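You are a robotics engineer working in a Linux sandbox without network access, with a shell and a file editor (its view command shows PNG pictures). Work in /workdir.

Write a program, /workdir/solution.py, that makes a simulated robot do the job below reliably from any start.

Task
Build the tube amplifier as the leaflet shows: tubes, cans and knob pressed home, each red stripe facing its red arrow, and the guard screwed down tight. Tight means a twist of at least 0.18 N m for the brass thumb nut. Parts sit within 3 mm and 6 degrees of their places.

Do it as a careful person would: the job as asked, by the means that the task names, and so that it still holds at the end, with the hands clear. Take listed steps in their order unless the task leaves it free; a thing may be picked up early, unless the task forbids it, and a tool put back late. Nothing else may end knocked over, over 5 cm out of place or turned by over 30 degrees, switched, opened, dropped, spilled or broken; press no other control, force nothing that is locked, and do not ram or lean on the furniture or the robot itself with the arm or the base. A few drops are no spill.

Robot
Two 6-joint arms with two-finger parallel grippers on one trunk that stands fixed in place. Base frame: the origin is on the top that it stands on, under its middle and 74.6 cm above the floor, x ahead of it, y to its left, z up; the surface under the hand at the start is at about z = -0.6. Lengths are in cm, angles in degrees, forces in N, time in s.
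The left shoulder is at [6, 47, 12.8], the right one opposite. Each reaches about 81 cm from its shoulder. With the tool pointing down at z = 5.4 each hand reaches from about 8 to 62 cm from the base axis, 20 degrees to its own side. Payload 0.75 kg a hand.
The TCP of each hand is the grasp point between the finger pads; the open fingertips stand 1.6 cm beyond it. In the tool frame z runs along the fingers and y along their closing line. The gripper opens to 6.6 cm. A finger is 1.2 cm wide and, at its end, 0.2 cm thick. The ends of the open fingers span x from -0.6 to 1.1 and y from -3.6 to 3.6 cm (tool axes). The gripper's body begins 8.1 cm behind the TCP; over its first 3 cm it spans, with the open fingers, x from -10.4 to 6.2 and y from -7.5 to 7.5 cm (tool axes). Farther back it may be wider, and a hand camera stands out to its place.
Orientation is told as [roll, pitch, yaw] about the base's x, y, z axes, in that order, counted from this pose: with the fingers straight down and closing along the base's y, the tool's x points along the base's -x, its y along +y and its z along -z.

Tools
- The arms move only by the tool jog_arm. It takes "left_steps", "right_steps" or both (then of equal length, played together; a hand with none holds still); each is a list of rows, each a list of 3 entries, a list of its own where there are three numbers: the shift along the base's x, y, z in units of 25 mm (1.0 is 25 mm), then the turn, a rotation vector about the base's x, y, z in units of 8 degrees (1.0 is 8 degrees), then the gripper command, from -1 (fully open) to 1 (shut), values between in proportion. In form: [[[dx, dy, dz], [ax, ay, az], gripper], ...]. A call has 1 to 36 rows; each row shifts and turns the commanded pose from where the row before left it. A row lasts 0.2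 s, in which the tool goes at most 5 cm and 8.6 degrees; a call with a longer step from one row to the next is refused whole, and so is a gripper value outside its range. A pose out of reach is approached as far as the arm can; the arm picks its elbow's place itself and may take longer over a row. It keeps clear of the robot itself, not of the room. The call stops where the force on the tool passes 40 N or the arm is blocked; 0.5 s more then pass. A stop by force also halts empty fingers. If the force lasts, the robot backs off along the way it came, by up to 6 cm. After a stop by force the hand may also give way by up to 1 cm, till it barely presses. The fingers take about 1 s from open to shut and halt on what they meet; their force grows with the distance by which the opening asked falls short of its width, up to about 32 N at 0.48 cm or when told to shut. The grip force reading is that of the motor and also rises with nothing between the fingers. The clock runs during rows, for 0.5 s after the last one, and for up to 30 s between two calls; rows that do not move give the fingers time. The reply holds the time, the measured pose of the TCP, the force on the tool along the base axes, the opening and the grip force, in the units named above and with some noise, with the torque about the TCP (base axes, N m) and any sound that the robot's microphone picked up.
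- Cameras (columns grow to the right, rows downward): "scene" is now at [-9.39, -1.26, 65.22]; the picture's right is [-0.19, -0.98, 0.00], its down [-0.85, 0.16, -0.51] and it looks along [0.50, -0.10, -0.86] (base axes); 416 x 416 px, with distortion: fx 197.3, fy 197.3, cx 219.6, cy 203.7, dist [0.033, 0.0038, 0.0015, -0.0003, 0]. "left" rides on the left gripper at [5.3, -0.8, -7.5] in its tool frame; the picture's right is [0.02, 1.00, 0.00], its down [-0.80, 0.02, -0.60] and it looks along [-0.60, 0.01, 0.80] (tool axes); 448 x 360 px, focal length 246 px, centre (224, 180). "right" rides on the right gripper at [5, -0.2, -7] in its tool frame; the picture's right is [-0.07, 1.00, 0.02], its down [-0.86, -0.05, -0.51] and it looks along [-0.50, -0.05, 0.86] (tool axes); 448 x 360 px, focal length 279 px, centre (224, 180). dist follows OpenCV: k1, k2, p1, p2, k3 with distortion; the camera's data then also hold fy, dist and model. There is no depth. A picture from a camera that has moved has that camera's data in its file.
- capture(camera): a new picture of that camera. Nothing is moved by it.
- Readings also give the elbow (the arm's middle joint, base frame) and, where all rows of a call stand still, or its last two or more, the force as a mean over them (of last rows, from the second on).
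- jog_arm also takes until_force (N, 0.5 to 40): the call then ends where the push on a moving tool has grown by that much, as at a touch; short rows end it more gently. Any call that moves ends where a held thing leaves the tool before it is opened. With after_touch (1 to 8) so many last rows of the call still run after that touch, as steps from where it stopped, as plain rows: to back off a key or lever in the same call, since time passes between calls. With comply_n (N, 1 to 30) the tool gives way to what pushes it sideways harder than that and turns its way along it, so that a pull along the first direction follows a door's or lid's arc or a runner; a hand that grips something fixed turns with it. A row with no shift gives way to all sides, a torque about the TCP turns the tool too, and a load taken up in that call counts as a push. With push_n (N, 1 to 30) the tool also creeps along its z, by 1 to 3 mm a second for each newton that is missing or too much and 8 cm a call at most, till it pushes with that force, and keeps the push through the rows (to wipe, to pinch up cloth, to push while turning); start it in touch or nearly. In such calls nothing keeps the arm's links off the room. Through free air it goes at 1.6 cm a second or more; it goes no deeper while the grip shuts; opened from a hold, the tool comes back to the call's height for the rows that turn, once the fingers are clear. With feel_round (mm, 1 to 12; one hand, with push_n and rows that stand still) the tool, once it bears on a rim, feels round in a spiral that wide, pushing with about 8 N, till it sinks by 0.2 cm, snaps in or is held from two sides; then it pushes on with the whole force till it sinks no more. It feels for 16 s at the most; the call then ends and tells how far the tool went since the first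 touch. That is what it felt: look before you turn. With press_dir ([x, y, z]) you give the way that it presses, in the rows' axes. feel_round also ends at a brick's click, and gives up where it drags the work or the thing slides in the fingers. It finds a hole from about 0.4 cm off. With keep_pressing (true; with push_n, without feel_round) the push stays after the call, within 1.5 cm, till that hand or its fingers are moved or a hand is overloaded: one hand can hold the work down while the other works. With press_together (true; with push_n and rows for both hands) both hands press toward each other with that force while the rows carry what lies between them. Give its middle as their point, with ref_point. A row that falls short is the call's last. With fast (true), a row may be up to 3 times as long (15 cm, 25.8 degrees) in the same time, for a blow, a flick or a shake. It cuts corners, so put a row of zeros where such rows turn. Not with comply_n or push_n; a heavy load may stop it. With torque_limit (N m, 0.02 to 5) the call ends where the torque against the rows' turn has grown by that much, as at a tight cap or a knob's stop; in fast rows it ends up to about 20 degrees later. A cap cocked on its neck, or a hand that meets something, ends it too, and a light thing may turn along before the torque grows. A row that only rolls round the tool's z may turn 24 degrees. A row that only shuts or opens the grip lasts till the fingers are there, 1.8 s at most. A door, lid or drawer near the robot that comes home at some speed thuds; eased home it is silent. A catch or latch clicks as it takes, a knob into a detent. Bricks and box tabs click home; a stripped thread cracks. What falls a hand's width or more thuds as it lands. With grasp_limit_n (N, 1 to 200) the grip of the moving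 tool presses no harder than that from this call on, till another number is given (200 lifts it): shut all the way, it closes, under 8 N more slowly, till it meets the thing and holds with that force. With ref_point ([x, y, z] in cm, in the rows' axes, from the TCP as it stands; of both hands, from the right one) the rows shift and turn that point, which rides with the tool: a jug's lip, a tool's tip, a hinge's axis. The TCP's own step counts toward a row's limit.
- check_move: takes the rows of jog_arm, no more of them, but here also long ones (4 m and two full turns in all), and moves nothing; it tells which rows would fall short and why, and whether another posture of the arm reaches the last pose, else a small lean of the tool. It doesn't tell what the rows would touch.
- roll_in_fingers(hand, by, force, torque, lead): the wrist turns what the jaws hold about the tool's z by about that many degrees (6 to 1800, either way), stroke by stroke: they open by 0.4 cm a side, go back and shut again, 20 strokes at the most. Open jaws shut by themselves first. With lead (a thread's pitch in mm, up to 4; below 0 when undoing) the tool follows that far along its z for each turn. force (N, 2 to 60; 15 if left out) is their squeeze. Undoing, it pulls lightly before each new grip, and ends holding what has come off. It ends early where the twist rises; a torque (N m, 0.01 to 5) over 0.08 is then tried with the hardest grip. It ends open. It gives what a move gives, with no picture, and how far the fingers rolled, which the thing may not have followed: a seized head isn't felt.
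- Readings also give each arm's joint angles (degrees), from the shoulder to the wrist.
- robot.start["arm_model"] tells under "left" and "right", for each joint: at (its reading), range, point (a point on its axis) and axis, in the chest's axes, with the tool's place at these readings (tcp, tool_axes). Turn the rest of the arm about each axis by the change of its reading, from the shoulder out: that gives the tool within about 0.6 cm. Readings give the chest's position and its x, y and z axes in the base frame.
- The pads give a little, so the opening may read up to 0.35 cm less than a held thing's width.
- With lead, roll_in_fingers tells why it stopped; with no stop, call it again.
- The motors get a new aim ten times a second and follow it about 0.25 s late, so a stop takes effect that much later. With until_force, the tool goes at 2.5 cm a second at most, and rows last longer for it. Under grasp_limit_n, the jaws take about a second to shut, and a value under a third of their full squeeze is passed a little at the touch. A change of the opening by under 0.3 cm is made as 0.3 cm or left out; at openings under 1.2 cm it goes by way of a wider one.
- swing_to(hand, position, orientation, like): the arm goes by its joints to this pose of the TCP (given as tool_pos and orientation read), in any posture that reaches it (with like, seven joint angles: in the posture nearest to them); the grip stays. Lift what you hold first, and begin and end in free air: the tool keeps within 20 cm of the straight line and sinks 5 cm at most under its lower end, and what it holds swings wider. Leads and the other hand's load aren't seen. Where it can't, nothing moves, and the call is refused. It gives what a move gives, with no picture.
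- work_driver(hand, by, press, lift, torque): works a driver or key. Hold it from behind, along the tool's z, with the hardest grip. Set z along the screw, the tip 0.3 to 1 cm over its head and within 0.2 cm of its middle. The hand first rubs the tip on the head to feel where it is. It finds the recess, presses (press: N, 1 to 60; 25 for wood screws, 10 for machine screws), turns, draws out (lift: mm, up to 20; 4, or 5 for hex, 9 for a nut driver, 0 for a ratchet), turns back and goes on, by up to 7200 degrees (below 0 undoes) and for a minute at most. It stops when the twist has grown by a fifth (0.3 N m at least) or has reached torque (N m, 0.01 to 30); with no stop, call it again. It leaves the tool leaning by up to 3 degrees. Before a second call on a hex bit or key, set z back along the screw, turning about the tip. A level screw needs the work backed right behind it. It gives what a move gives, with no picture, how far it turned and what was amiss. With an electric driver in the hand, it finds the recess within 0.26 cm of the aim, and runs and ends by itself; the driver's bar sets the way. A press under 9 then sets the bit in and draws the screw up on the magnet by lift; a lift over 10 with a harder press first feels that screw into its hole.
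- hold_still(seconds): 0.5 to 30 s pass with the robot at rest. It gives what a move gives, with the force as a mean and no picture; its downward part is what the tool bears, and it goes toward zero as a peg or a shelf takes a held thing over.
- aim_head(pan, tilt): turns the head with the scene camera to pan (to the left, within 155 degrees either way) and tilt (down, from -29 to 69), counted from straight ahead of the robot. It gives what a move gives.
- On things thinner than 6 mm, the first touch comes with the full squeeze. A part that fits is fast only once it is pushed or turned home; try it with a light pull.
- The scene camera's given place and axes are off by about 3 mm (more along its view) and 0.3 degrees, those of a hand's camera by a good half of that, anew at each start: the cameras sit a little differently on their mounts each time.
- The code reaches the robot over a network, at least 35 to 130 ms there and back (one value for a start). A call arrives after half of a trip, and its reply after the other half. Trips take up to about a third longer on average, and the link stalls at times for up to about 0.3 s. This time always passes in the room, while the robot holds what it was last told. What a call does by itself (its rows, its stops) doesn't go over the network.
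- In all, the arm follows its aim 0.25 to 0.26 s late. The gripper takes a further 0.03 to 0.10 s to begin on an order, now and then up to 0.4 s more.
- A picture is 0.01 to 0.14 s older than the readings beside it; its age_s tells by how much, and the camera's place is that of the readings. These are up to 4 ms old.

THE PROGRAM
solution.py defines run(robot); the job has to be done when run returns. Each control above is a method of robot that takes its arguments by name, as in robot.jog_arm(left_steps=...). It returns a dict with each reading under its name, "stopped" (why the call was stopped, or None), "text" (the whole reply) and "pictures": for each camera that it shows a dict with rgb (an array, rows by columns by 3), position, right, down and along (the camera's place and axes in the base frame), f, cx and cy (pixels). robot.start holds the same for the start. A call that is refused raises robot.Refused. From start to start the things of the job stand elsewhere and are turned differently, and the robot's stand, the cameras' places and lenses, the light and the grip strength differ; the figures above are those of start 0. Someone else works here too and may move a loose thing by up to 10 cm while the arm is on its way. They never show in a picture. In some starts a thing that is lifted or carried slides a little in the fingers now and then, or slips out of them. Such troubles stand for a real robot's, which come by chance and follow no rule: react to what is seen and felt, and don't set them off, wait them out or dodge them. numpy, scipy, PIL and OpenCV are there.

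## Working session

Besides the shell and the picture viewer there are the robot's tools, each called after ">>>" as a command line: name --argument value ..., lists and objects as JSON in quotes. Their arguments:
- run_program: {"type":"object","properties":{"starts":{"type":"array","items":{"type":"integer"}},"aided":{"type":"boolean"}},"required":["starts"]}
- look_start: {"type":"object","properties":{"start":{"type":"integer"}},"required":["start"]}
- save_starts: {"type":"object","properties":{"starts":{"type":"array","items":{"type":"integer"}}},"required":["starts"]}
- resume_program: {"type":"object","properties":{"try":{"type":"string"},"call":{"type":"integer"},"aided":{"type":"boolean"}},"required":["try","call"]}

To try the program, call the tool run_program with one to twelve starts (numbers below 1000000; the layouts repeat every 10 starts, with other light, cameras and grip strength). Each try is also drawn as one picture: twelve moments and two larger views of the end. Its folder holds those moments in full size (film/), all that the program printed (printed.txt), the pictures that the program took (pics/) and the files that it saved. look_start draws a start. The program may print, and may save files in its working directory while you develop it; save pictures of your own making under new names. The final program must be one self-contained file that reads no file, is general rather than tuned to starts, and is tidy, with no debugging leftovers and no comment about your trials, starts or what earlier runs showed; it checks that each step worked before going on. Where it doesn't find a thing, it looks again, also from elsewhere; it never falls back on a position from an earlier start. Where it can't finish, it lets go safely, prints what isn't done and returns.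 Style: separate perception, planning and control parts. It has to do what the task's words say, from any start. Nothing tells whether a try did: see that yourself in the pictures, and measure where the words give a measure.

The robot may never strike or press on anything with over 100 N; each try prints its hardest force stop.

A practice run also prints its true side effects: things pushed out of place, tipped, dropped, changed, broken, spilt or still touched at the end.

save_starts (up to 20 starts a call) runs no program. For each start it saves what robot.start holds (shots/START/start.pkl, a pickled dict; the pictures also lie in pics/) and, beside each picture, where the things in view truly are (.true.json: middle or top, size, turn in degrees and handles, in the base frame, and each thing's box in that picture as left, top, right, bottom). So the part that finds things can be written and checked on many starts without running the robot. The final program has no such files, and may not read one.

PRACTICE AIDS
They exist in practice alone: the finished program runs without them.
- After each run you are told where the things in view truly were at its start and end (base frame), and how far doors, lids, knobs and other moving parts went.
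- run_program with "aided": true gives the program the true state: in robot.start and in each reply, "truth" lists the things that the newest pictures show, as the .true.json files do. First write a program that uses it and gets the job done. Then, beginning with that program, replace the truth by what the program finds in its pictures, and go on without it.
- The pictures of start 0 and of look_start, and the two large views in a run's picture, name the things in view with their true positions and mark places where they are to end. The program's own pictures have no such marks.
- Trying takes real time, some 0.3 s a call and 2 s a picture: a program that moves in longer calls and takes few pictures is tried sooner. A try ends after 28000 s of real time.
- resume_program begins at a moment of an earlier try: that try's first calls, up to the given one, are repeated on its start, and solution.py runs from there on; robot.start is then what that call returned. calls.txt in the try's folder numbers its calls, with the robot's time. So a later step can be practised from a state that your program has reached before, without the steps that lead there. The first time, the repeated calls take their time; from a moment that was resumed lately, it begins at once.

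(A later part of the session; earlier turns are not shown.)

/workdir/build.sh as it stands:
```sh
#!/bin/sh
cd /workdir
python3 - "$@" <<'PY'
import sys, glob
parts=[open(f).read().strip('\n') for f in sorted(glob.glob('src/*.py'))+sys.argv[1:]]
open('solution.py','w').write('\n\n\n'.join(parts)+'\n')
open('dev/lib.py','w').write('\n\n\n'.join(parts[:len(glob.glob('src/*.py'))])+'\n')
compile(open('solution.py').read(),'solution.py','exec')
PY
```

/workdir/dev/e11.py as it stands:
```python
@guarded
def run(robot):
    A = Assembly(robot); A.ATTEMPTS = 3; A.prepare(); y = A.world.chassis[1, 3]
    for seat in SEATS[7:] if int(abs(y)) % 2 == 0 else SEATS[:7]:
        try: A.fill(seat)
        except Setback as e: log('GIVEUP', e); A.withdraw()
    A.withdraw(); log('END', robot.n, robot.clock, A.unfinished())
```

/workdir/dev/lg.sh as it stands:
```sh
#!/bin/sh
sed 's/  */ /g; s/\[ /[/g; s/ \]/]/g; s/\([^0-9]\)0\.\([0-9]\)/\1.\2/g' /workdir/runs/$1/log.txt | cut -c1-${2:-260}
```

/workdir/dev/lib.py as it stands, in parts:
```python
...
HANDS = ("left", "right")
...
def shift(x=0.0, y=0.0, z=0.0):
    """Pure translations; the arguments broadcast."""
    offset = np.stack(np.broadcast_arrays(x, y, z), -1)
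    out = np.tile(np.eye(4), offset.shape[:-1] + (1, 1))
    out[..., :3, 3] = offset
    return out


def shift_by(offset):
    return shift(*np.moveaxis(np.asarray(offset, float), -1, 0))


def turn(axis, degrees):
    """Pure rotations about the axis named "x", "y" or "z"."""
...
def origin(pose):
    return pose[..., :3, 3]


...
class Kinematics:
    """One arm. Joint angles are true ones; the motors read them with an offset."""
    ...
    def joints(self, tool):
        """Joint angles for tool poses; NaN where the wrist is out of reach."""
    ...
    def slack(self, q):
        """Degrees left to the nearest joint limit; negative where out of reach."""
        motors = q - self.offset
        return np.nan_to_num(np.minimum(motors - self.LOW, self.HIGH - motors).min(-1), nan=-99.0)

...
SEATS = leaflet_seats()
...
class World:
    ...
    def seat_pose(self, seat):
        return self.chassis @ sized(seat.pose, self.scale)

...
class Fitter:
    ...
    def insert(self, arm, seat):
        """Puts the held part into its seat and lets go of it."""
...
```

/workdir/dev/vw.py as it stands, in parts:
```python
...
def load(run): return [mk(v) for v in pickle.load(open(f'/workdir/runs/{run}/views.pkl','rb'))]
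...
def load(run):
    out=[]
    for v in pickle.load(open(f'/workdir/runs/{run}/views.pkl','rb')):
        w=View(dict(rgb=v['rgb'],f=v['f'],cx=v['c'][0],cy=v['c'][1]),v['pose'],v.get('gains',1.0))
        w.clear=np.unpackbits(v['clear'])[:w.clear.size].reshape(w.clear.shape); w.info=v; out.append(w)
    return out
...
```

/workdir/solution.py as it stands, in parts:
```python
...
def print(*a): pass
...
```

```bash
cd /workdir; dev/lg.sh 017_start9 170 | grep -v '^ at ' | tail -n +76 | grep -E '^==|sink|sunk|hover|SETBACK|GIVE|released|pressed|top|#' | head -70
```

```text
SETBACK 343 26 the can C1 did not go in
GIVEUP the can C1 could not be fitted
 sink -0:47/10 0:26/17 3:26/16 6:26/15 [1. -3. 15.]
== can C2 353 751.6 26
 hover [-.12 -.11 1.07] T[0. -.1 1.] t1 y-56
 sink -1:66/7 1:57/13 3:54/9 6:54/9 9:45/6 13:36/8 17:-0/25 snap [-1. -1. 18.]
 sunk .74 [-.25 -.3 .02] T[0. -.1 .1] t6 y-57
 released T[0. -.1 .1] t6 y-57
== large tube V2 394 847.1 32
 hover [-.12 .1 1.37] T[-.2 .1 1.2] t1 y3
 sink -1:86/9 -0:70/11 0:48/10 2:44/11 4:44/11 7:43/11 10:41/16 15:36/20 20:31/23 [11. 13. 20.]
 sunk .43 [-.25 -.04 .4] T[-.2 -.1 .2] t3 y3
 released T[-0. -0. .2] t0 y2
 top right 10@[.1,.2,8.2]
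 sink -1:68/6 -1:40/7 1:39/7 3:38/14 6:44/23 10:51/31 14:33/27 20:31/26 25:27/31 30:21/25 snap [-1. -2. 22.]
 pressed T[-0. -0. .1] t0 y1
== large tube V3 516 1146.8 55
 hover [.01 .1 1.21] T[0. .2 1.] t2 y1
 sink 0:95/3 2:91/3 4:83/4 6:63/6 8:33/10 12:24/20 snap [-1. -4. 17.]
 sunk .5 [.03 -.17 .26] T[0. -0. .1] t0 y1
 released T[0. -0. .1] t0 y1
== small tube V1 568 1267.5 64
 hover [.02 -.02 1.31] T[-.1 0. 1.2] t1 y75
 sink 2:124/14 1:76/12 1:39/9 2:33/9 4:22/1 snap [8. -10. 14.]
 sunk .52 [.04 -.05 .21] T[-.1 0. .1] t0 y75
 released T[-.1 0. .1] t0 y75
== small tube V4 615 1390.9 73
 hover [.04 .01 1.31] T[.2 -0. 1.2] t1 y75
 sink -1:87/10 1:83/8 0:41/2 2:31/3 4:19/4 snap [2. 0. 9.]
 sunk .55 [-.01 -.01 .19] T[.2 -0. .1] t0 y76
 released T[.2 -0. .1] t0 y76
== knob 661 1487.8 82
 # 685 jog_arm 1536.1 stopped in row 5 (left hand): the held thing left the tool; the commanded pose is now the measured one
SETBACK 685 87 the knob has slipped from the left hand
 hover [0. -0. 1.49] T[-0. -.1 1.4] t4 y111
 sink -1:99/11 -0:84/10 -1:44/6 -0:22/6 1:20/7 3:9/5 [-2. 4. 10.]
 sunk .93 [-.01 -.02 .1] T[-0. -.2 .1] t1 y111
 released T[.1 -.2 .1] t0 y115
 top right 0@[.0,.0,2.7]
 sink -1:70/8 1:62/4 0:19/8 2:18/8 5:16/7 9:16/7 13:14/7 18:3/7 snap [1. 0. 22.]
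 pressed T[-0. -.2 0.] t0 y115
```

```bash
cd /workdir; dev/lg.sh 017_start3 170 | grep -E '^==|sink|sunk|hover|SETBACK|GIVE|released|pressed|top|#|pass|pick' | head -70; sed -n '/class Can/,/^CAN/p' src/24_kit.py | head -5; grep -n 'CAN\b' src/24_kit.py
```

```text
== can C1 62 156.2 0
 pick 4.8 left 90@[-.1,.0,3.8] 4.4 [18.08 20.59 1.6]
 pass 5.4 90@[-.1,.0,1.0] [26.25 .72 17.11]
 pass 2.9 0@[.0,.0,3.8] [18.86 -18.17 12.13]
 hover [.06 .02 1.25] T[.3 .1 .8] t2 y176
 sink 2:120/5 3:95/17 7:91/20 11:78/12 16:73/10 [3. -0. 20.]
 sunk .05 [.12 -.09 .68] T[.2 -0. .4] t4 y176
 hover [.06 0. 1.34] T[.5 -0. 1.1] t2 y176
 sink 2:121/2 5:120/6 9:120/3 13:105/7 17:78/27 [2. -2. 24.]
 sunk .0 [-.21 .03 .79] T[.2 .1 .9] t2 y176
 hover [-.02 -.02 1.22] T[.1 .2 1.4] t3 y176
 sink -0:90/7 2:85/2 4:70/8 6:50/25 11:46/24 16:32/20 21:20/18 [1. -5. 25.]
 sunk .58 [-.18 -.12 .19] T[-.1 .1 .4] t2 y176
 released T[-.1 .1 .4] t2 y176
 top left 0@[-.0,-.0,5.8]
 sink -1:66/11 0:50/6 3:45/11 6:45/10 11:44/10 14:13/17 snap [8. -5. 22.]
 pressed T[-.2 .1 .1] t3 y176
== can C2 158 386.7 12
 pick 6.9 left 106@[-.2,.0,.9] 4.4 [40.58 34.36 1.7]
 pass 7.0 36@[-.0,.0,3.8] [32.6 -10.17 7.19]
 hover [-.07 -.02 1.51] T[-.1 -.1 1.5] t1 y-53
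 sink -1:102/18 -0:89/12 0:64/13 1:50/19 2:48/17 3:29/11 5:29/14 6:14/20 snap [-6. -6. 11.]
 sunk .64 [.02 -.16 .12] T[-.1 -.1 .1] t3 y-55
 released T[-.1 -.1 .1] t3 y-55
== large tube V2 209 496.9 21
 pick 4.3 left 90@[-.0,-.1,5.8] 5.0 [46.08 39.87 2.02]
 pass 4.9 90@[-.1,.1,1.0] [20.49 -13.78 8.36]
 pass 2.8 0@[.0,.0,5.8] [37.34 -17.45 4.7]
 hover [.03 .04 1.3] T[-0. .1 1.1] t1 y-1
 sink 0:100/6 1:78/4 1:48/6 3:36/6 6:33/2 11:33/3 16:20/8 snap [8. -6. 28.]
 sunk .58 [.02 -.1 .21] T[-0. -0. 0.] t0 y-1
 released T[-0. -0. 0.] t0 y-1
== large tube V3 273 642.0 33
 pick 4.9 left 90@[.0,-.1,5.8] 5.0 [40.3 54.63 2.6]
 pass 5.0 90@[-.1,.1,1.0] [34.63 -13.45 12.96]
 pass 2.9 0@[.0,.0,5.8] [36.98 -17.56 4.52]
 hover [-.02 .08 1.2] T[-.1 -.1 1.] t2 y0
 sink 1:104/6 3:90/6 3:54/1 6:41/4 10:37/6 15:32/3 21:25/15 snap [9. -9. 28.]
 sunk .53 [.08 .17 .25] T[0. 0. 0.] t0 y0
 released T[0. 0. 0.] t0 y0
== small tube V1 340 794.7 47
 pick 5.5 left 90@[-.3,.0,3.4] 4.0 [23.7 25.13 1.41]
 pass 5.8 106@[.4,-.0,.9] [28.09 .93 18.21]
 pass 3.0 0@[.0,.0,3.4] [19.89 -4.02 13.12]
 hover [-.01 .05 1.33] T[-.1 -0. 1.] t1 y78
 sink 1:108/14 1:80/6 1:53/1 4:47/7 9:47/7 14:35/3 snap [2. -2. 24.]
 sunk .43 [.04 -.01 .37] T[-0. -0. .1] t0 y78
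 released T[-0. -0. .1] t0 y78
== small tube V4 406 945.7 59
 pick 8.9 left 122@[-.4,.0,.7] 4.0 [19.2 54.92 .53]
 # 415 jog_arm 962.7 left hand out of reach, approached as far as the arm can: row 4 (row 4: the arm would meet the robot's body; short by .5 cm and .0 degrees)
SETBACK 415 62 the left arm could not go straight to its goal
 pick 9.0 left 90@[-.6,-.4,3.4] 3.0 [19.19 54.94 .53]
 pass 5.6 90@[.2,.1,1.0] [19.31 -13.02 12.02]
 pass 3.0 0@[.0,.0,3.4] [18.8 -16.87 6.45]
 hover [-.01 -.01 1.31] T[-.1 -.1 .8] t1 y55
 sink 2:125/2 3:97/3 4:69/2 7:66/2 11:66/2 16:54/8 snap [7. -7. 23.]
 sunk .24 [.04 .07 .54] T[-0. -0. .1] t0 y55
 released T[-0. -0. .1] t0 y55
== knob 482 1137.1 76
 pick .4 left 0@[-.0,.0,1.4] 4.9 [16.04 31.51 -.5]
 hover [-0. .02 1.59] T[-.2 0. 1.5] t3 y128
 sink 1:134/8 1:106/10 3:92/7 3:52/7 3:18/7 7:14/10 11:3/9 snap [4. -7. 17.]
 sunk 1.05 [.06 -.06 .02] T[-.1 -.1 0.] t0 y129
 released T[-.1 -.1 0.] t0 y129
257:CAN = Spindle("can", [(0, 0, None), (0, 1.25, BLUE_PAINT), (4.8, 1.25, BLUE_PAINT), (4.9, 1.1, BLUE_PAINT),
```

```bash
cd /workdir; grep -l feel_round dev/*.py runs/*/solution.py 2>/dev/null | head; grep -c feel_round runs/*/calls.txt | grep -v ':0'; grep -c push_n runs/*/calls.txt | grep -v ':0'; grep -c roll_in runs/*/calls.txt | grep -v ':0'; sed -n 245,270p src/24_kit.py; ls runs/017_start9; head -c 600 runs/017_start9/calls.txt
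```

```text
runs/014_start4/solution.py
runs/014_start5/solution.py
    def solids(self):
        return [box([-self.HALF_LENGTH, -self.HALF_WIDTH, 0], [self.HALF_LENGTH, self.HALF_WIDTH, self.THICKNESS])]

    def attitudes(self):
        return [(1.0, shift(z=1.0) @ turn("z", np.arange(0, 360, 5)) @ shift(Chassis.LARGE_X))]


Pins = namedtuple("Pins", "length radius")
Bore = namedtuple("Bore", "depth radius")
STRIPE = np.array([[1.64, 0, z] for z in (0.5, 0.8, 1.1, 1.4, 1.7)])     # along the rib on a large tube's base

CHASSIS, BOARD, GUARD = Chassis(), Board(), Guard()
CAN = Spindle("can", [(0, 0, None), (0, 1.25, BLUE_PAINT), (4.8, 1.25, BLUE_PAINT), (4.9, 1.1, BLUE_PAINT),
                      (4.9, 0, STEEL)], 0.55, (1, 0.9, 0.6), pins=Pins(0.8, 0.65))
LARGE_TUBE = Spindle("large tube", [(0, 0, None), (0, 1.55, None), (2.0, 1.55, BAKELITE), (2.0, 1.47, GLASS),
                                    (6.9, 1.47, GLASS), (7.5, 1.08, GLASS), (7.8, 0.55, GETTER), (7.9, 0, GETTER)],
                     0.3, (1, 0.8, 0), pins=Pins(0.8, 0.9), wires=2.6, keyed=True)
SMALL_TUBE = Spindle("small tube", [(0, 0, None), (0, 1.07, None), (0.3, 1.05, PORCELAIN), (4.4, 1.03, GLASS),
                                    (4.95, 0.78, GLASS), (5.33, 0.4, GETTER), (5.5, 0, GETTER)],
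                     0.42, (1, 0.7, 0), pins=Pins(0.8, 0.62), wires=0.85)
KNOB = Spindle("knob", [(0, 0, None), (0, 1.5, BAKELITE), (1.65, 1.5, BAKELITE), (1.8, 1.38, None), (1.8, 1.05, None),
                        (1.8, 0, STEEL)], 0.65, (0.6, 1, 0.6), bore=Bore(1.2, 0.35))
PILLAR = Spindle("pillar", [(0, 0, None), (0, 0.4, BAKELITE), (0, 0.72, STEEL), (10.4, 0.72, CHROME), (10.4, 0.4, STEEL),
                            (10.4, 0, BAKELITE)], 0.6, (0.7, 1, 0), bore=Bore(10.4, 0.38))
NUT = Spindle("thumb nut", [(0, 0, None), (0, 0.35, BAKELITE), (0, 1.3, GLOSSY_BRASS), (1.6, 1.3, BRASS),
                            (1.6, 0, GLOSSY_BRASS)], 0.6, (0.7, 1, 0.8), bore=Bore(1.2, 0.35))
calls.txt
film
film.png
log.txt
pics
printed.txt
shown
solution.py
views
1 3.0 s jog_arm
2 6.2 s jog_arm
3 7.4 s aim_head
4 7.5 s capture
5 12.2 s jog_arm
6 12.3 s capture
7 18.6 s jog_arm
8 18.7 s capture
9 22.2 s jog_arm
10 22.3 s capture
11 27.5 s jog_arm
12 27.6 s capture
13 35.7 s jog_arm
14 39.1 s jog_arm
15 39.2 s capture
16 45.2 s jog_arm
17 45.3 s capture
18 51.5 s jog_arm
19 55.8 s jog_arm
20 55.9 s capture
21 61.6 s jog_arm
22 61.7 s capture
23 67.6 s jog_arm
24 67.7 s capture
25 72.2 s jog_arm
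26 72.3 s capture
27 80.3 s jog_arm
28 84.0 s jog_arm
29 84.1 s capture
30 88.6 s jog_arm
31 88.7 s capture
32 96.7 s jog_arm
33 98.7 s jog_arm
34 98.9 s capture
```

```bash
cd /workdir; sed -n 1,135p src/24_kit.py
```

```text
# ======================================================================================
# Models: the kit at its nominal size
# ======================================================================================

def patch(xs, ys, z, rgb):
    """Rows of x, y, z and the colour expected there."""
    return np.array([[x, y, z, *rgb] for x in xs for y in ys], float)


def outline(half_x, half_y, centre, colour, spacing):
    """The edges of a level rectangle."""
    return join([line_edge(centre + out * a - along * (b - 0.3), centre + out * a + along * (b - 0.3), out, colour,
                           max(int(2 * b / spacing), 6))
                 for out, along, a, b in ((X, Y, half_x, half_y), (-X, Y, half_x, half_y),
                                          (Y, X, half_y, half_x), (-Y, X, half_y, half_x))])


FELT_RGB = (85, 100, 70)
GLASS = Finish([0.18, 0.18, 0.18, -0.7], 16, (90, 95, 87), (190, 194, 187))
PORCELAIN = Finish([0.45, 0.45, 0.45, -1.0], 14, (135, 133, 130), (255, 255, 255))
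STEEL = Finish(BRIGHT, 13, (100, 100, 100), (255, 255, 255))
CHROME = Finish(ANY_COLOUR, 40, (30, 30, 30), (255, 255, 255))
GETTER = Finish(ANY_COLOUR, 200, (0, 0, 0), (255, 255, 255))
BAKELITE = Finish([-0.3, -0.3, -0.3, -0.6], 11, (8, 8, 8), (78, 75, 71))
GREY_PAINT = Finish([0, 0, 0, -1.4], 7, (45, 45, 44), (115, 114, 114))
BLUE_PAINT = Finish([-0.45, -0.3, 0.7, 0], 22, (30, 45, 85), (56, 88, 165), (130, 150, 205))
RED_PAINT = Finish([0.7, -0.6, -0.2, 0], 22, (75, 22, 20), (180, 35, 30), (220, 95, 85))
BRASS = Finish([0.55, 0.2, -0.7, 0], 16, (50, 38, 12), (120, 85, 25), (190, 140, 50))
GLOSSY_BRASS = Finish([0.6, 0.4, -0.15, 0], 24, (135, 105, 35), (195, 165, 60), (190, 190, 110), (195, 195, 185),
                      (255, 255, 250))


class Chassis:
    """The origin is the middle of the top plate; x runs from V1 to V4, y from knob to transformer."""

    HEIGHT = 5.03
    ROW = -0.5
    SOCKET_TOP, SOCKET_SEAT = 0.93, 0.85
    ROD_X, ROD_TOP, ROD_RADIUS = 10.8, 12.0, 0.3
    LARGE_X, SMALL_X = 2.8, 7.2
    CAN_X, CAN_Y = 8.5, 5.2
    KNOB_Y, KNOB_SEAT, SHAFT_TOP = -6.0, 0.3, 1.4
    GREY_SPOTS = patch(np.linspace(-3, 3, 7), [4.5, 5.2, 6.0], 6.3, ())
    PATCHES = np.concatenate([
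        patch(np.linspace(-10.5, 10.5, 8), [-7.5, -4.5], 0, (215, 205, 170)),
        patch([-10.6, -6.0, 6.0, 10.6], [2.2, 7.6], 0, (215, 205, 170)),
        patch([-2.7, -0.9, 0.9, 2.7], [3.5, 5.2, 6.9], 5.5, (70, 70, 70)),
        patch([-CAN_X, CAN_X], [CAN_Y], 0.7, (70, 70, 70)),
        patch([-12.5, 12.5], np.linspace(-7.5, 7.5, 5), 0, (85, 60, 45)),
        patch(np.linspace(-10, 10, 6), [-12, 12], -2.5, FELT_RGB)])

    def edges(self, eye):
        edges = []
        for side in (-1, 1):
            edges.append(line_edge([side * 11.47, -8, -0.1], [side * 11.47, 8, -0.1], side * X, -BRIGHT, 24))
            rim = line_edge([-11, side * 8.49, -0.12], [11, side * 8.49, -0.12], side * Y, -BRIGHT, 32)
            edges.append(choose(rim, facing(rim, eye) < -0.02))
            for x, outer, inner in ((self.LARGE_X, 1.69, 0.99), (self.SMALL_X, 1.19, 0.69)):
                edges.append(circle_edge([side * x, self.ROW, self.SOCKET_TOP], outer, [0, 0, -1, 0], 20))
                edges.append(hole_edges([side * x, self.ROW, 0.86], inner, 0.09, BRIGHT, 20, eye))
            for height, sense in ((0.9, -1), (0.0, 1)):
                ring = circle_edge([side * self.CAN_X, self.CAN_Y, height], 1.33, BRIGHT, 28)
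                edges.append(choose(ring, sense * facing(ring, eye) > 0))
            x, green = side * self.LARGE_X, [0, 1, 0, 0]
            edges += [line_edge([x + lean * 0.06, -2.36, 0], [x + lean * 0.28, -2.96, 0], [lean, 0.4, 0], green, 3)
                      for lean in (-1, 1)]
            edges.append(line_edge([x - 0.2, -3.1, 0], [x + 0.2, -3.1, 0], -Y, green, 3))
        return join(edges)

    def body(self):
        return box([-12.9, -8.7, -self.HEIGHT], [12.9, 8.7, 0])

    def transformer(self):
        return [box([-3.7, 2.7, 0], [3.7, 7.7, 5.9]), box([-4.1, 4.0, 0], [4.1, 6.4, 6.4])]

    def rods(self):
        return [post(side * self.ROD_X, self.ROW, self.ROD_RADIUS, 0, self.ROD_TOP) for side in (-1, 1)]

    def screens(self):
        return self.transformer() + self.rods()

    def solids(self):
        sockets = [post(side * x, y, radius, 0, self.SOCKET_TOP) for side in (-1, 1) for x, y, radius in (
            (self.LARGE_X, self.ROW, 1.7), (self.SMALL_X, self.ROW, 1.2), (self.CAN_X, self.CAN_Y, 1.35))]
        shaft = post(0, self.KNOB_Y, 0.3, 0, self.SHAFT_TOP)
        return [self.body(), shaft] + sockets + self.transformer() + self.rods()


class Board:
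    """The origin is the middle of the felt; x runs from the rack to the guard's sleepers."""

    THICKNESS = 1.0
    RACK = np.array([-28.0, -6.5, 1.5])
    # x and y from the rack's middle, radius
    HOLES = ((-7, 4.5, 1.0), (0, 4.5, 1.0), (7, 4.5, 0.75), (-7, -4.5, 0.7), (0, -4.5, 0.7), (7, -4.5, 0.75))
    PATCHES = np.concatenate([
        patch(RACK[0] + np.linspace(-9.5, 9.5, 6), RACK[1] + np.array([-6.5, -2, 2, 6.5]), RACK[2], (225, 195, 130)),
        patch(RACK[0] + np.linspace(-9.5, 9.5, 6), [4, 12], 0, FELT_RGB),
        patch([-15.5], [-14, -10, -6, -2], 0, FELT_RGB),
        patch([20, 26, 32, 39], [-5, 5, 14.5], 0, FELT_RGB),
        patch([-10, -4, 2, 8], [-14.5], 0, FELT_RGB)])

    def edges(self, eye):
        rack = outline(10.52, 7.52, self.RACK, -BRIGHT, 0.7)
        holes = [circle_edge(self.RACK + [x, y, 0], radius, BRIGHT, 16) for x, y, radius in self.HOLES]
        return join([choose(rack, facing(rack, eye) < 0), outline(40.6, 16.1, np.zeros(3), BRIGHT, 1.5), *holes])

    def screens(self):
        return [box(self.RACK - [10.2, 7.2, 1.5], self.RACK + [10.2, 7.2, -0.3])]

    def levels(self):
        """Table, felt, rack and sleepers: what things may lie on."""
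        return [box([-150, -150, -20], [150, 150, -self.THICKNESS]), box([-41, -16.5, -1], [41, 16.5, 0]),
                box(self.RACK - [10.5, 7.5, 1.5], self.RACK + [10.5, 7.5, 0]),
                *(box([x - 0.5, -14.1, 0], [x + 0.5, -8.1, 1.4]) for x in (21.0, 31.0))]

    def leaflet(self):
        return box([-80, 0, -2], [80, 30, 31]).moved(shift(y=19) @ turn("x", -20))

    def solids(self):
        return self.levels() + [post(x, 9, 0.3, 0, 2) for x in (22.0, 29.5)] + [self.leaflet()]


class Spindle:
    """A part that is round about its z axis, with the origin in the face on which it is seated.

    `profile` lists height, radius, and the finish of the surface from the entry before up to
    there (None for a mirror). `plainness` is how well a clear picture of it scores, and `doubt` the
    share of that which other things reach too. `rests` weighs lying, standing and standing on its
    head. `wires` is the height at which copper shows through glass.
    """

    def __init__(self, name, profile, plainness, rests, pins=None, wires=None, bore=None, keyed=False):
        self.name, self.profile, self.keyed = name, profile, keyed
        self.plainness, self.doubt, self.rests = plainness, 0.13 if wires else 0.3, rests
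```

```bash
cd /workdir; grep -n -B3 -A6 feel_round runs/014_start4/solution.py | cut -c1-170; for s in 4 5; do dev/lg.sh 014_start$s 330 | grep -E 'felt|feel|hover|sunk' | head -12; done; python3 - <<'E'
import pickle,numpy as np
for k in (35,46,52):
    v=pickle.load(open(f'/workdir/runs/017_start9/views/{k:03d}.pkl','rb'))
    print(v['tag'],v['hand'],round(v['scale'],4),v['chassis'][:3,3].round(2),np.degrees(np.arctan2(v['chassis'][1,0],v['chassis'][0,0])).round(2))
    for t in v['truth']:
        if t['name'] in('amplifier chassis','capacitor can'): print('  ',{k:t[k] for k in t if k in('centre','yaw','tilt','size')})
E
```

```text
2365-    F.aim(arm, seat, shift(.3, .15, -.2) @ goal); L('before')
2366-    arm.read(robot.jog_arm(**still(8), push_n=4, press_dir=[0, 0, -1])); L('push4')
2367-    arm.read(robot.hold_still(seconds=1)); L('still')
2368:    arm.read(robot.jog_arm(**still(10), push_n=8, feel_round=5, press_dir=[0, 0, -1])); L('feel', robot.clock)
2369-    arm.read(robot.hold_still(seconds=1)); L('still'); show(eyes.look(arm), part.kind, goal)
2370-    H.let_go(arm); part.pose = goal; part.seat = seat; L('released'); show(eyes.look(arm), part.kind, goal)
2371-    holds = np.concatenate([turn('z', np.arange(0, 360, 15)) @ grip_pose(W.scale * 5.3 * Z, lean, 0) for lean in (-24, -12, 0, 12, 24)])
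2372-    p = pl.access(part, holds, 0.9); log(p.cost, desc(p.grip), p.arm.hand); rig.park(rig.other(p.arm)); arm = p.arm; h = arm.hand
2373-    arm.set_opening(0.8); tool = goal @ p.grip
2374-    rig.reach(arm, shift(z=2) @ tool); arm.glide(shift(z=1) @ tool, speed=.4, rest=3); arm.settle(shift(z=1) @ tool); show(eyes.look(arm), part.kind, goal)
feel 445.2 [-.04 -.1 -.21] [5.8, -5.1, 8.7] ([39.1, 19.0, 8.3], 5.2, 1)
feel 418.3 [.52 1.02 -.05] [.2, .7, 1.3] ([40.2, -.9, 9.0], 5.7, 36)
can C1 right 0.9271 [39.41 -3.84  5.39] -91.61
   {'centre': [39.0, -3.4, 8.7], 'size': [23.9, 16.1, 15.8], 'yaw': -91.0, 'tilt': 0}
   {'centre': [19.4, -13.5, 8.8], 'size': [2.3, 2.3, 5.3], 'yaw': 79.0, 'tilt': 71}
   {'centre': [18.5, 24.7, 1.1], 'size': [2.3, 2.3, 5.3], 'yaw': -165.0, 'tilt': 90}
can C1 right 0.9271 [39.41 -3.84  5.39] -91.61
   {'centre': [39.0, -3.4, 8.7], 'size': [23.9, 16.1, 15.8], 'yaw': -91.0, 'tilt': 0}
   {'centre': [19.3, -13.5, 8.7], 'size': [2.3, 2.3, 5.3], 'yaw': 73.0, 'tilt': 71}
   {'centre': [18.5, 24.7, 1.1], 'size': [2.3, 2.3, 5.3], 'yaw': -165.0, 'tilt': 90}
can C1 left 0.9271 [39.41 -3.84  5.39] -91.61
   {'centre': [39.0, -3.4, 8.7], 'size': [23.9, 16.1, 15.8], 'yaw': -91.0, 'tilt': 0}
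   {'centre': [20.1, -14.0, 9.1], 'size': [2.3, 2.3, 5.3], 'yaw': -178.0, 'tilt': 36}
   {'centre': [18.5, 24.7, 1.1], 'size': [2.3, 2.3, 5.3], 'yaw': -165.0, 'tilt': 90}
```

```bash
cd /workdir; cat dev/sh.py; python3 dev/sh.py 017_start9 8,19,25,31 2
```

```text
import sys,glob,cv2,numpy as np
run=glob.glob(f'/workdir/runs/{sys.argv[1]}')[0]; F=sorted(glob.glob(run+'/shown/*.jpg'))
sel=eval('np.r_['+sys.argv[2]+']') if len(sys.argv)>2 else range(len(F)); cols=int(sys.argv[3]) if len(sys.argv)>3 else 4
w=min(1500//cols,896); ims=[cv2.resize(cv2.imread(F[k]),(w,w*360//448),interpolation=cv2.INTER_AREA) for k in sel if k<len(F)]
ims+=[ims[0]*0]*(-len(ims)%cols); cv2.imwrite('/tmp/m.png',np.vstack([np.hstack(ims[k:k+cols]) for k in range(0,len(ims),cols)])); print(len(F))
93
```

View /tmp/m.png

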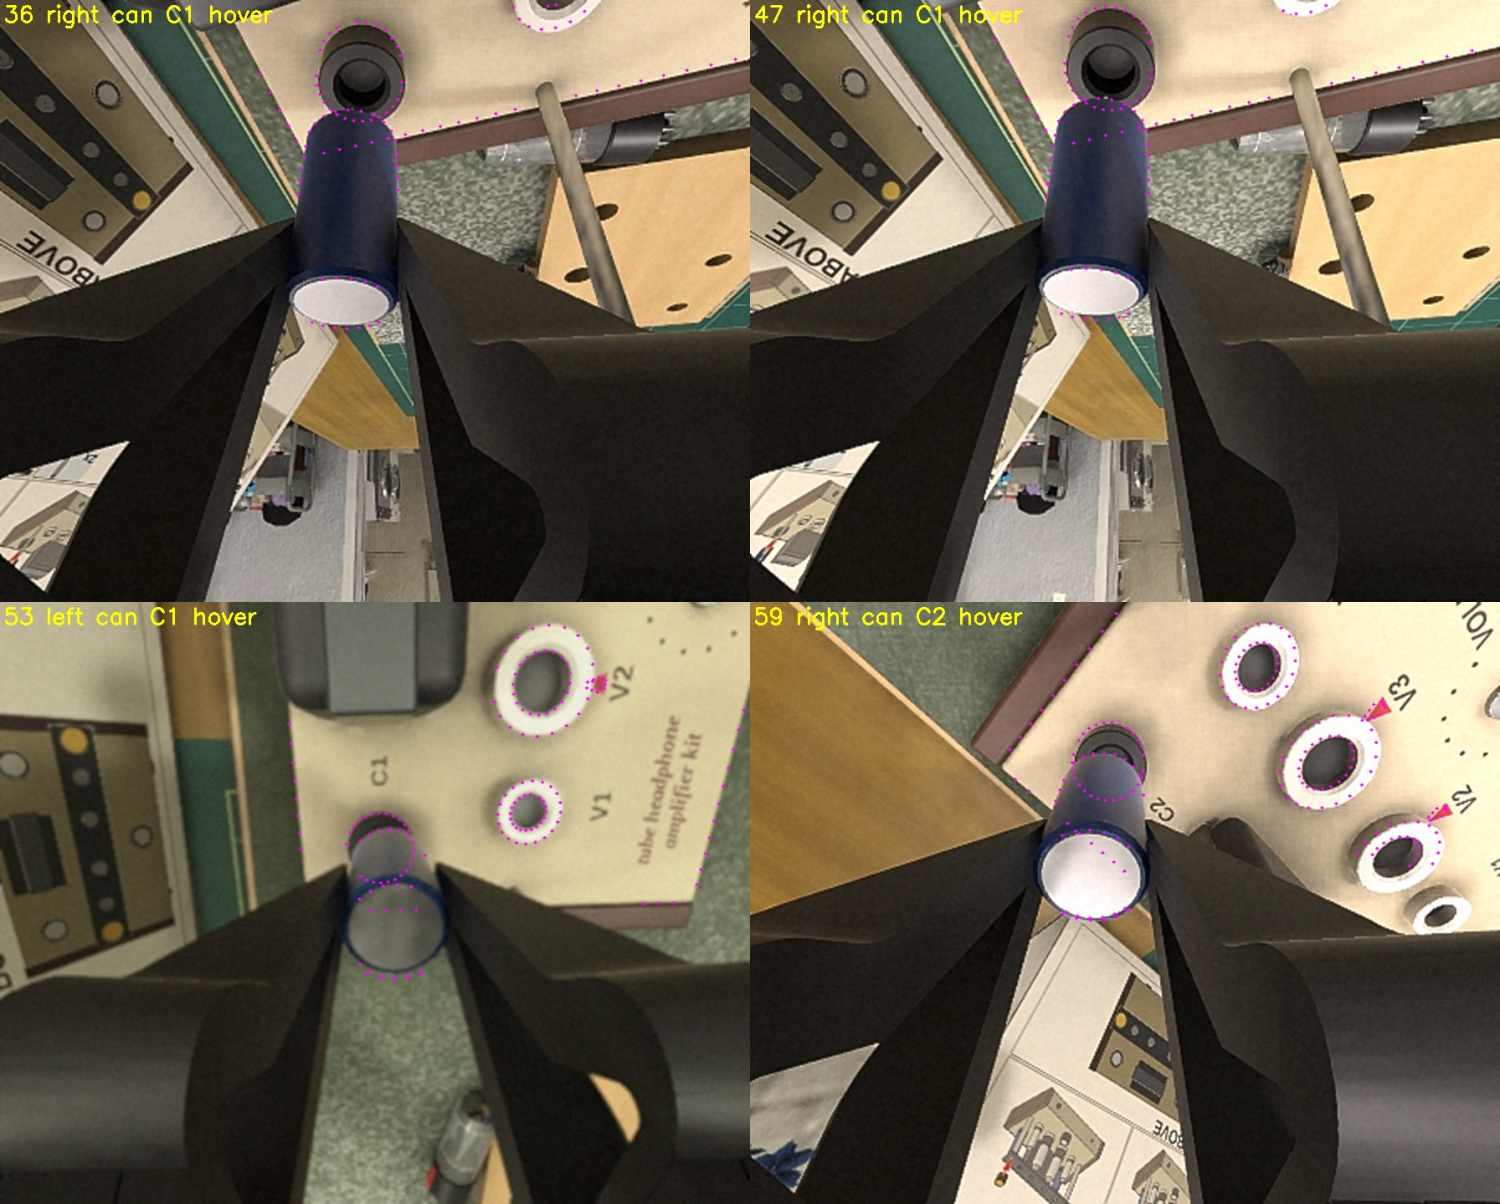

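```bash
cd /workdir; cat dev/mock.py | head -90; sed -n '/^class Kinematics/,$p' src/10_geometry.py; sed -n 1,48p src/22_robot.py
```

```text
import sys,os,pickle,time,traceback
os.makedirs('/tmp/mock',exist_ok=True); os.chdir('/tmp/mock')
exec(open('/workdir/solution.py').read())
VERB=len(sys.argv)>2; LINES=[]
def log(*a): LINES.append(' '.join(map(str,a)))
def show(*a): pass
def keep(*a,**k): return 0
true_state=true_error=lambda *a:''
KINDS={k.name:k for k in (CAN,LARGE_TUBE,SMALL_TUBE,KNOB,PILLAR,NUT,GUARD)}
class Fake:
    class Refused(Exception): pass
    def __init__(s):
        s.start=pickle.load(open('/workdir/shots/0/start.pkl','rb')); s.n=0; s.clock=0; s.truth=[]; s.turns=0; s.g={}
        s.k={h:Kinematics(h,s.start) for h in HANDS}; s.pose={h:s.k[h].tool(PARKED) for h in HANDS}; s.open={h:6.6 for h in HANDS}
        s.start.update(s.reply())
    def reply(s,**kw):
        r=dict(stopped=None,text='',pictures=s.start['pictures']); s.n+=1
        for h in HANDS:
            q=s.k[h].joints(s.pose[h]); assert np.isfinite(q).all()
            r.update({h+'_joint angles':np.insert(q,2,0),h+'_tool_pos':origin(s.pose[h]).copy(),h+'_orientation':Rotation.from_matrix(s.pose[h][:3,:3]@np.diag([-1,1,-1])).as_euler('xyz',degrees=True),h+'_opening':s.open[h],h+'_ft_torque':[0,0,0],h+'_force':[0,0,0],h+'_grip_force':0})
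        r.update(kw); return r
    def jog_arm(s,**kw):
        for h in HANDS:
            for d,a,g in kw.get(h+'_steps',[]):
                assert norm(np.array(d))<=2 and norm(np.array(a))<=1.075
                p=s.pose[h]; p[:3,3]+=2.5*np.array(d); p[:3,:3]=Rotation.from_rotvec(8*np.array(a),degrees=True).as_matrix()@p[:3,:3]; s.clock+=.2
                near=[2*q.kind.solids()[0].half[1]*s.W.scale-.2 for q in s.W.parts if s.W.shape_of(q)[0].distance(apply(p,[.3,0,1.0]))<.45]
                if g!=s.g.get(h): s.open[h]=max([(1-g)*3.3]+near[:1]); s.g[h]=g
        s.clock=round(s.clock+.6,1)
        if 'torque_limit' in kw:
            s.turns+=1
            if s.turns%5 in (4,0): return s.reply(stopped='torque')
        return s.reply()
    def __getattr__(s,n): return lambda **k: s.reply()
Arm.aim=lambda s,q,sense:q-s.kinematics.offset
_sink=Arm.sink
def sink(s,tool,force,enough=0.1):
    h=_sink(s,tool,force,max(enough,0.15)); s.snapped=force>30; return h
Arm.sink=sink
recognise=lambda kind,scale,guess,*a:Sight(1.0,kind,guess)
search_pose=lambda kind,scale,guess,*a:Fit(guess,None,1,100)
likeness=lambda *a:1.0
Lookout.drift=lambda s,v:np.eye(4)
def read_stripe(s,part,views):
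    if not part.kind.keyed: return 0.0
    if not hasattr(part,'stripe'): part.stripe=RNG.uniform(-180,180)
    p=part.pose@turn('z',part.stripe); sq=max([unit((v.eye-origin(p))@p[:3,:2])[0] for v in views if v.sees(apply(p,STRIPE)).any()]+[0])
    if sq>.2: part.pose,part.stripe,part.oriented=p,0,True
    return sq
Lookout.read_stripe=read_stripe
for n in map(int,sys.argv[1].split(',')):
    RNG=np.random.default_rng(n); t0=time.time(); LINES.clear()
    sc,ch,bd,P=pickle.load(open(f'/workdir/dev/world{n%10}.pkl','rb')); W=World(sc,ch,bd,[Part(KINDS[k],p) for k,p in P])
    R=Fake(); R.W=W; A=Assembly(R)
    def find_work(s): s.world=s.rig.world=W
    Lookout.find_work=find_work; Lookout.find_parts=lambda s:None
    out=f'{n}:'
    try:
        A.prepare(); A.ATTEMPTS=2
        for seat in SEATS:
            k=len(LINES)
            try: A.fill(seat)
            except Setback as e: A.withdraw()
            new=[l.split() for l in LINES[k:]]
            out+=' '+seat.name[:2]+''.join({'pick':'P'+l[1],'pass':'H','set':'D','hold':'.','SETBACK':'\n   !'+' '.join(l[3:])+'\n','stroke':f'S{l[-3:-1]}'}.get(l[0],'') for l in new if len(l)>1)
        A.withdraw()
    except Exception: out+=traceback.format_exc()[-700:]
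    sys.stdout.write(out+f' | {R.n} {R.clock:.0f} cpu {time.time()-t0:.0f}\n'); open(f'/tmp/mock/log{n}.txt','w').write('\n'.join(LINES))
class Kinematics:
    """One arm. Joint angles are true ones; the motors read them with an offset."""

    UPPER_ARM = (5.955, 30.0)
    FOREARM = 30.0
    HAND = 19.97
    LOW = np.array([-170.0, -98.0, 19.0, -170.0, 12.0, -171.0])
    HIGH = np.array([170.0, 67.0, 172.0, 170.0, 119.0, 171.0])
    # link, mass in kg, centre of mass in the link's frame
    MASSES = ((1, 0.79, (2, 0, 20.6)), (2, 0.32, (0, 0, 10.5)), (3, 0.41, (0, 0, -4.9)),
              (4, 0.115, (0, 0, 4.7)), (5, 0.6, (-1.0, 0, -9.0)))

    def __init__(self, hand, start):
        self.side = 1.0 if hand == "right" else -1.0
        self.shoulder = np.array(start["arm_model"][hand]["point"][1]) + [0, 0, 12.8]
        self.offset = np.zeros(6)
        self.foot = shift_by(self.shoulder)

    def links(self, q):
        """Poses of turret, upper arm, forearm, forearm's end, wrist and tool."""
        q = np.moveaxis(np.asarray(q, float), -1, 0)
        turret = self.foot @ turn("z", self.side * q[0])
        upper = turret @ turn("y", q[1])
        fore = upper @ shift(self.UPPER_ARM[0], 0, self.UPPER_ARM[1]) @ turn("y", q[2])
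        end = fore @ shift(z=self.FOREARM) @ turn("z", self.side * q[3])
        wrist = end @ turn("y", q[4])
        tool = wrist @ shift(z=self.HAND) @ turn("z", self.side * q[5])
        return turret, upper, fore, end, wrist, tool

    def tool(self, q):
        return self.links(q)[5]

    def joints(self, tool):
        """Joint angles for tool poses; NaN where the wrist is out of reach."""
        tool = inverse(self.foot) @ tool
        reach = origin(tool) - self.HAND * axis_of(tool)
        swing, radius = heading(reach), norm(reach[..., :2])
        upper, kink = np.hypot(*self.UPPER_ARM), np.arctan2(*self.UPPER_ARM)
        cosine = (dot(reach, reach) - upper ** 2 - self.FOREARM ** 2) / (2 * upper * self.FOREARM)
        bend = np.arccos(np.where(np.abs(cosine) <= 1, cosine, np.nan))
        lean = np.arctan2(radius, reach[..., 2]) - np.arctan2(
            self.FOREARM * np.sin(bend), upper + self.FOREARM * np.cos(bend))
        rest = turn("y", -np.degrees(lean + bend)) @ turn("z", -swing) @ tool
        return np.stack([
            self.side * swing, np.degrees(lean - kink), np.degrees(bend + kink),
            self.side * heading(rest[..., :3, 2]),
            np.degrees(np.arccos(np.clip(rest[..., 2, 2], -1, 1))),
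            self.side * np.degrees(np.arctan2(rest[..., 2, 1], -rest[..., 2, 0]))], -1)

    def slack(self, q):
        """Degrees left to the nearest joint limit; negative where out of reach."""
        motors = q - self.offset
        return np.nan_to_num(np.minimum(motors - self.LOW, self.HIGH - motors).min(-1), nan=-99.0)

    def jacobian(self, q, point=None):
        """Shift of a point on the tool (cm) and turn of the tool (rad) for a radian of each joint."""
        links = self.links(q)
        point = origin(links[5]) if point is None else point
        axes = np.array([link[:3, 1] if j in (1, 2, 4) else self.side * link[:3, 2]
                         for j, link in enumerate(links)])
        levers = point - np.array([origin(link) for link in links])
        return np.vstack([np.cross(axes, levers).T, axes.T])

    def weight_torques(self, q):
        """What the arm's own weight puts on each joint, in N m."""
        links = self.links(q)
        torques = np.zeros(np.shape(q))
        for carrier, mass, centre in self.MASSES:
            place = apply(links[carrier], centre)
            for j in range(1, carrier + 1):
                axis = links[j][..., :3, 1] if j in (1, 2, 4) else self.side * axis_of(links[j])
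                lever = place - origin(links[j])
                torques[..., j] += 0.0981 * mass * (lever[..., 0] * axis[..., 1]
                                                    - lever[..., 1] * axis[..., 0])
        return torques
# ======================================================================================
# Models: the robot
# ======================================================================================

FULL_OPENING = 6.6
PARKED = np.array([0.0, -25.0, 95.0, 0.0, 100.0, 0.0])
# cross-sections of a finger in the tool frame: z, least and greatest x, thickness
FINGER = np.array([[1.6, -0.2, 1.0, 0.25], [0.0, -0.8, 1.4, 0.8], [-2.0, -1.6, 2.0, 1.65],
                   [-4.6, -2.7, 2.8, 2.6], [-7.5, -2.0, 2.0, 2.6]])
FINGER_MIDDLE = 0.3
# balls (x, y, z, radius) that cover a link with some room to spare
PALM_BALLS = np.array([[x, y, -10.0, 2.4] for x in (-1.1, 1.1) for y in (-6.3, -3.8, -1.3, 1.3, 3.8, 6.3)]
                      + [[5.0, -0.4, -8.2, 2.0], [-4.5, 0, -11.5, 2.6], [-8.2, -1.1, -11.2, 3.2],
                         [-8.2, 1.1, -11.2, 3.2], [0, 0, -13.0, 4.6], [0, 0, -17.0, 4.6], [0, 0, -20.0, 4.6]])
PALM = box([-10.4, -7.5, -14], [6.5, 7.5, -7])
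FOREARM_BALLS = np.array([[0, 0, z, 4.6] for z in np.arange(0.0, 27.0, 4.3)])


def finger_corners(opening, side):
    return np.array([[x, side * (opening / 2 + y), z]
                     for z, low, high, thickness in FINGER[:4] for x in (low, high) for y in (0, thickness)])


def finger_balls(opening):
    balls = []
    for z in (1.42, 1.0, 0.45, -0.25, -1.2, -2.4, -4.2, -6.2):
        low, high, thickness = (np.interp(-z, -FINGER[:, 0], FINGER[:, k]) for k in (1, 2, 3))
        radius = thickness / 2
        balls += [[x, side * (opening / 2 + radius), z, radius * 1.1] for side in (-1, 1)
                  for x in np.linspace(low + radius * 0.8, high - radius * 0.8, 3)]
    return np.array(balls)


def hand_balls(opening):
    return np.concatenate([finger_balls(opening), PALM_BALLS])


def arm_solids(kinematics, q):
    """A roomy hull of an arm, for the other one to keep clear of."""
    _, upper, fore, _, wrist, tool = kinematics.links(q)
    hand = [box([-4, -7.5, -7], [4, 7.5, 3]), PALM.grown(1.0)]
    return [beam(origin(upper), origin(fore), 7), beam(origin(fore), origin(wrist), 5.5),
            beam(origin(wrist), apply(tool, -12 * Z), 5.5)] + [solid.moved(tool) for solid in hand]


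# the head's post and the turrets of the arms
STAND = [post(-2, 0, 7, -2, 5), post(-3, 0, 7, 5, 80)] + [
    solid for y in (-47, 47) for solid in (post(6, y, 9.0, -2, 2.2), post(6, y, 7.5, 0, 17))]
```

```bash
cd /workdir; ./build.sh dev/util.py dev/e11.py; cd dev; cat > /tmp/l.py <<'E'
import sys; sys.path.insert(0,'/workdir/dev')
from lib import *
import pickle
np.set_printoptions(precision=1,suppress=True,linewidth=200)
st=pickle.load(open('/workdir/shots/0/start.pkl','rb'))
print(st['arm_model']['right']['range'])
K={h:Kinematics(h,st) for h in HANDS}
for n in range(10):
    sc,ch,bd,P=pickle.load(open(f'/workdir/dev/world{n}.pkl','rb')); W=World(sc,ch,bd)
    out=f'{n} '
    for seat in SEATS[-2:]:
        p=origin(W.seat_pose(seat))+[0,0,.4]
        out+=f'{p} '
        for h in HANDS:
            best=None
            for lean in range(0,45):
                T=shift_by(p)@turn('z',np.arange(0,360,10))@turn('y',180-lean)@shift(z=-1.6)
                q=K[h].joints(T); q[:,5]=0
                if (K[h].slack(q)>2).any(): best=lean; break
            out+=f'{h[0]}{best} '
    print(out)
E
python3 /tmp/l.py; cd ..; dev/lg.sh 017_start2 230 | grep -A22 -m1 'stroke'
```

```text
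[[-175.0, 175.0], [-104.0, 70.0], [0.0, 0.0], [2.0, 178.0], [-175.0, 175.0], [-105.0, 126.0], [-175.0, 175.0]]
0 [ 43.5 -22.5  16.6] lNone r0 [39.2 -1.6 16.6] l11 r4 
1 [47.2  6.7 16.8] l8 r33 [27.6 15.7 16.8] l0 r29 
2 [41.2 16.6 15.7] l0 rNone [39.5 -3.4 15.7] l14 r0 
3 [37.5 27.5 16.3] l0 rNone [36.6  6.5 16.3] l0 r18 
4 [39.  22.4 15.9] l0 rNone [40.8  1.7 15.9] l6 r13 
5 [39.9  2.3 16.5] l4 r13 [ 41.5 -19.1  16.5] lNone r0 
6 [41.5 28.7 16.4] l0 rNone [46.   8.4 16.4] l2 r34 
7 [38.5 17.8 15.7] l0 rNone [39.1 -2.3 15.7] l11 r2 
8 [45.8 -4.3 16.5] l26 r10 [41.  16.  16.5] l0 r44 
9 [39.2  6.3 16. ] l0 r20 [ 38.6 -13.8  16. ] l35 r0 
 stroke left 180 -110 0@[.0,-.0,1.4]
 # 242 jog_arm 562.5 left hand out of reach, approached as far as the arm can: row 7 (row 7: joint 6 at its end (1 is at the shoulder); short by .1 cm and 7.0 degrees)
 turn -134 -.04 10.2 T[0. 0. .6] t0 y152
 turn 131 -.08 28.9 T[0. 0. .6] t0 y114
 turn -110 .06 11.3 T[.1 0. .5] t0 y176
 # 278 jog_arm 737.4 left hand out of reach, approached as far as the arm can: row 7 (row 7: joint 6 at its end (1 is at the shoulder); short by .1 cm and 7.0 degrees)
 turn -134 -.05 9.9 T[.1 0. .5] t0 y-141
 turn 130 -.06 29.0 T[.2 0. .5] t0 y174
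 # 305 jog_arm 885.7 left hand out of reach, approached as far as the arm can: row 8 (row 8: joint 6 at its end (1 is at the shoulder); short by .1 cm and 7.0 degrees)
 turn -134 -.02 10.9 T[.1 0. .5] t0 y-148
 turn 130 .1 29.3 T[0. 0. .5] t0 y107
 turn -109 .06 11.0 T[.1 0. .4] t0 y176
 turn -109 .05 10.3 T[0. 0. .3] t0 y-93
 # 338 jog_arm 985.6 left hand out of reach, approached as far as the arm can: row 7 (row 7: joint 6 at its end (1 is at the shoulder); short by .2 cm and 7.0 degrees)
 turn -134 -.09 10.6 T[0. 0. .3] t0 y-32
 turn 130 -.06 29.4 T[.3 0. .3] t0 y-94
 # 367 jog_arm 1138.1 left hand out of reach, approached as far as the arm can: row 7 (row 7: joint 6 at its end (1 is at the shoulder); short by .2 cm and 7.0 degrees)
 turn -134 -.07 10.5 T[-.1 0. .3] t0 y-29
 turn 130 -.07 28.0 T[.1 0. .3] t0 y-125
 turn -109 .12 9.9 T[0. 0. .2] t0 y-63
 turn -109 .08 10.5 T[0. 0. .2] t0 y27
 turn -109 .03 10.4 T[0. 0. .1] t0 y146
 turn -109 .09 10.9 T[-.1 0. 0.] t0 y-123
```

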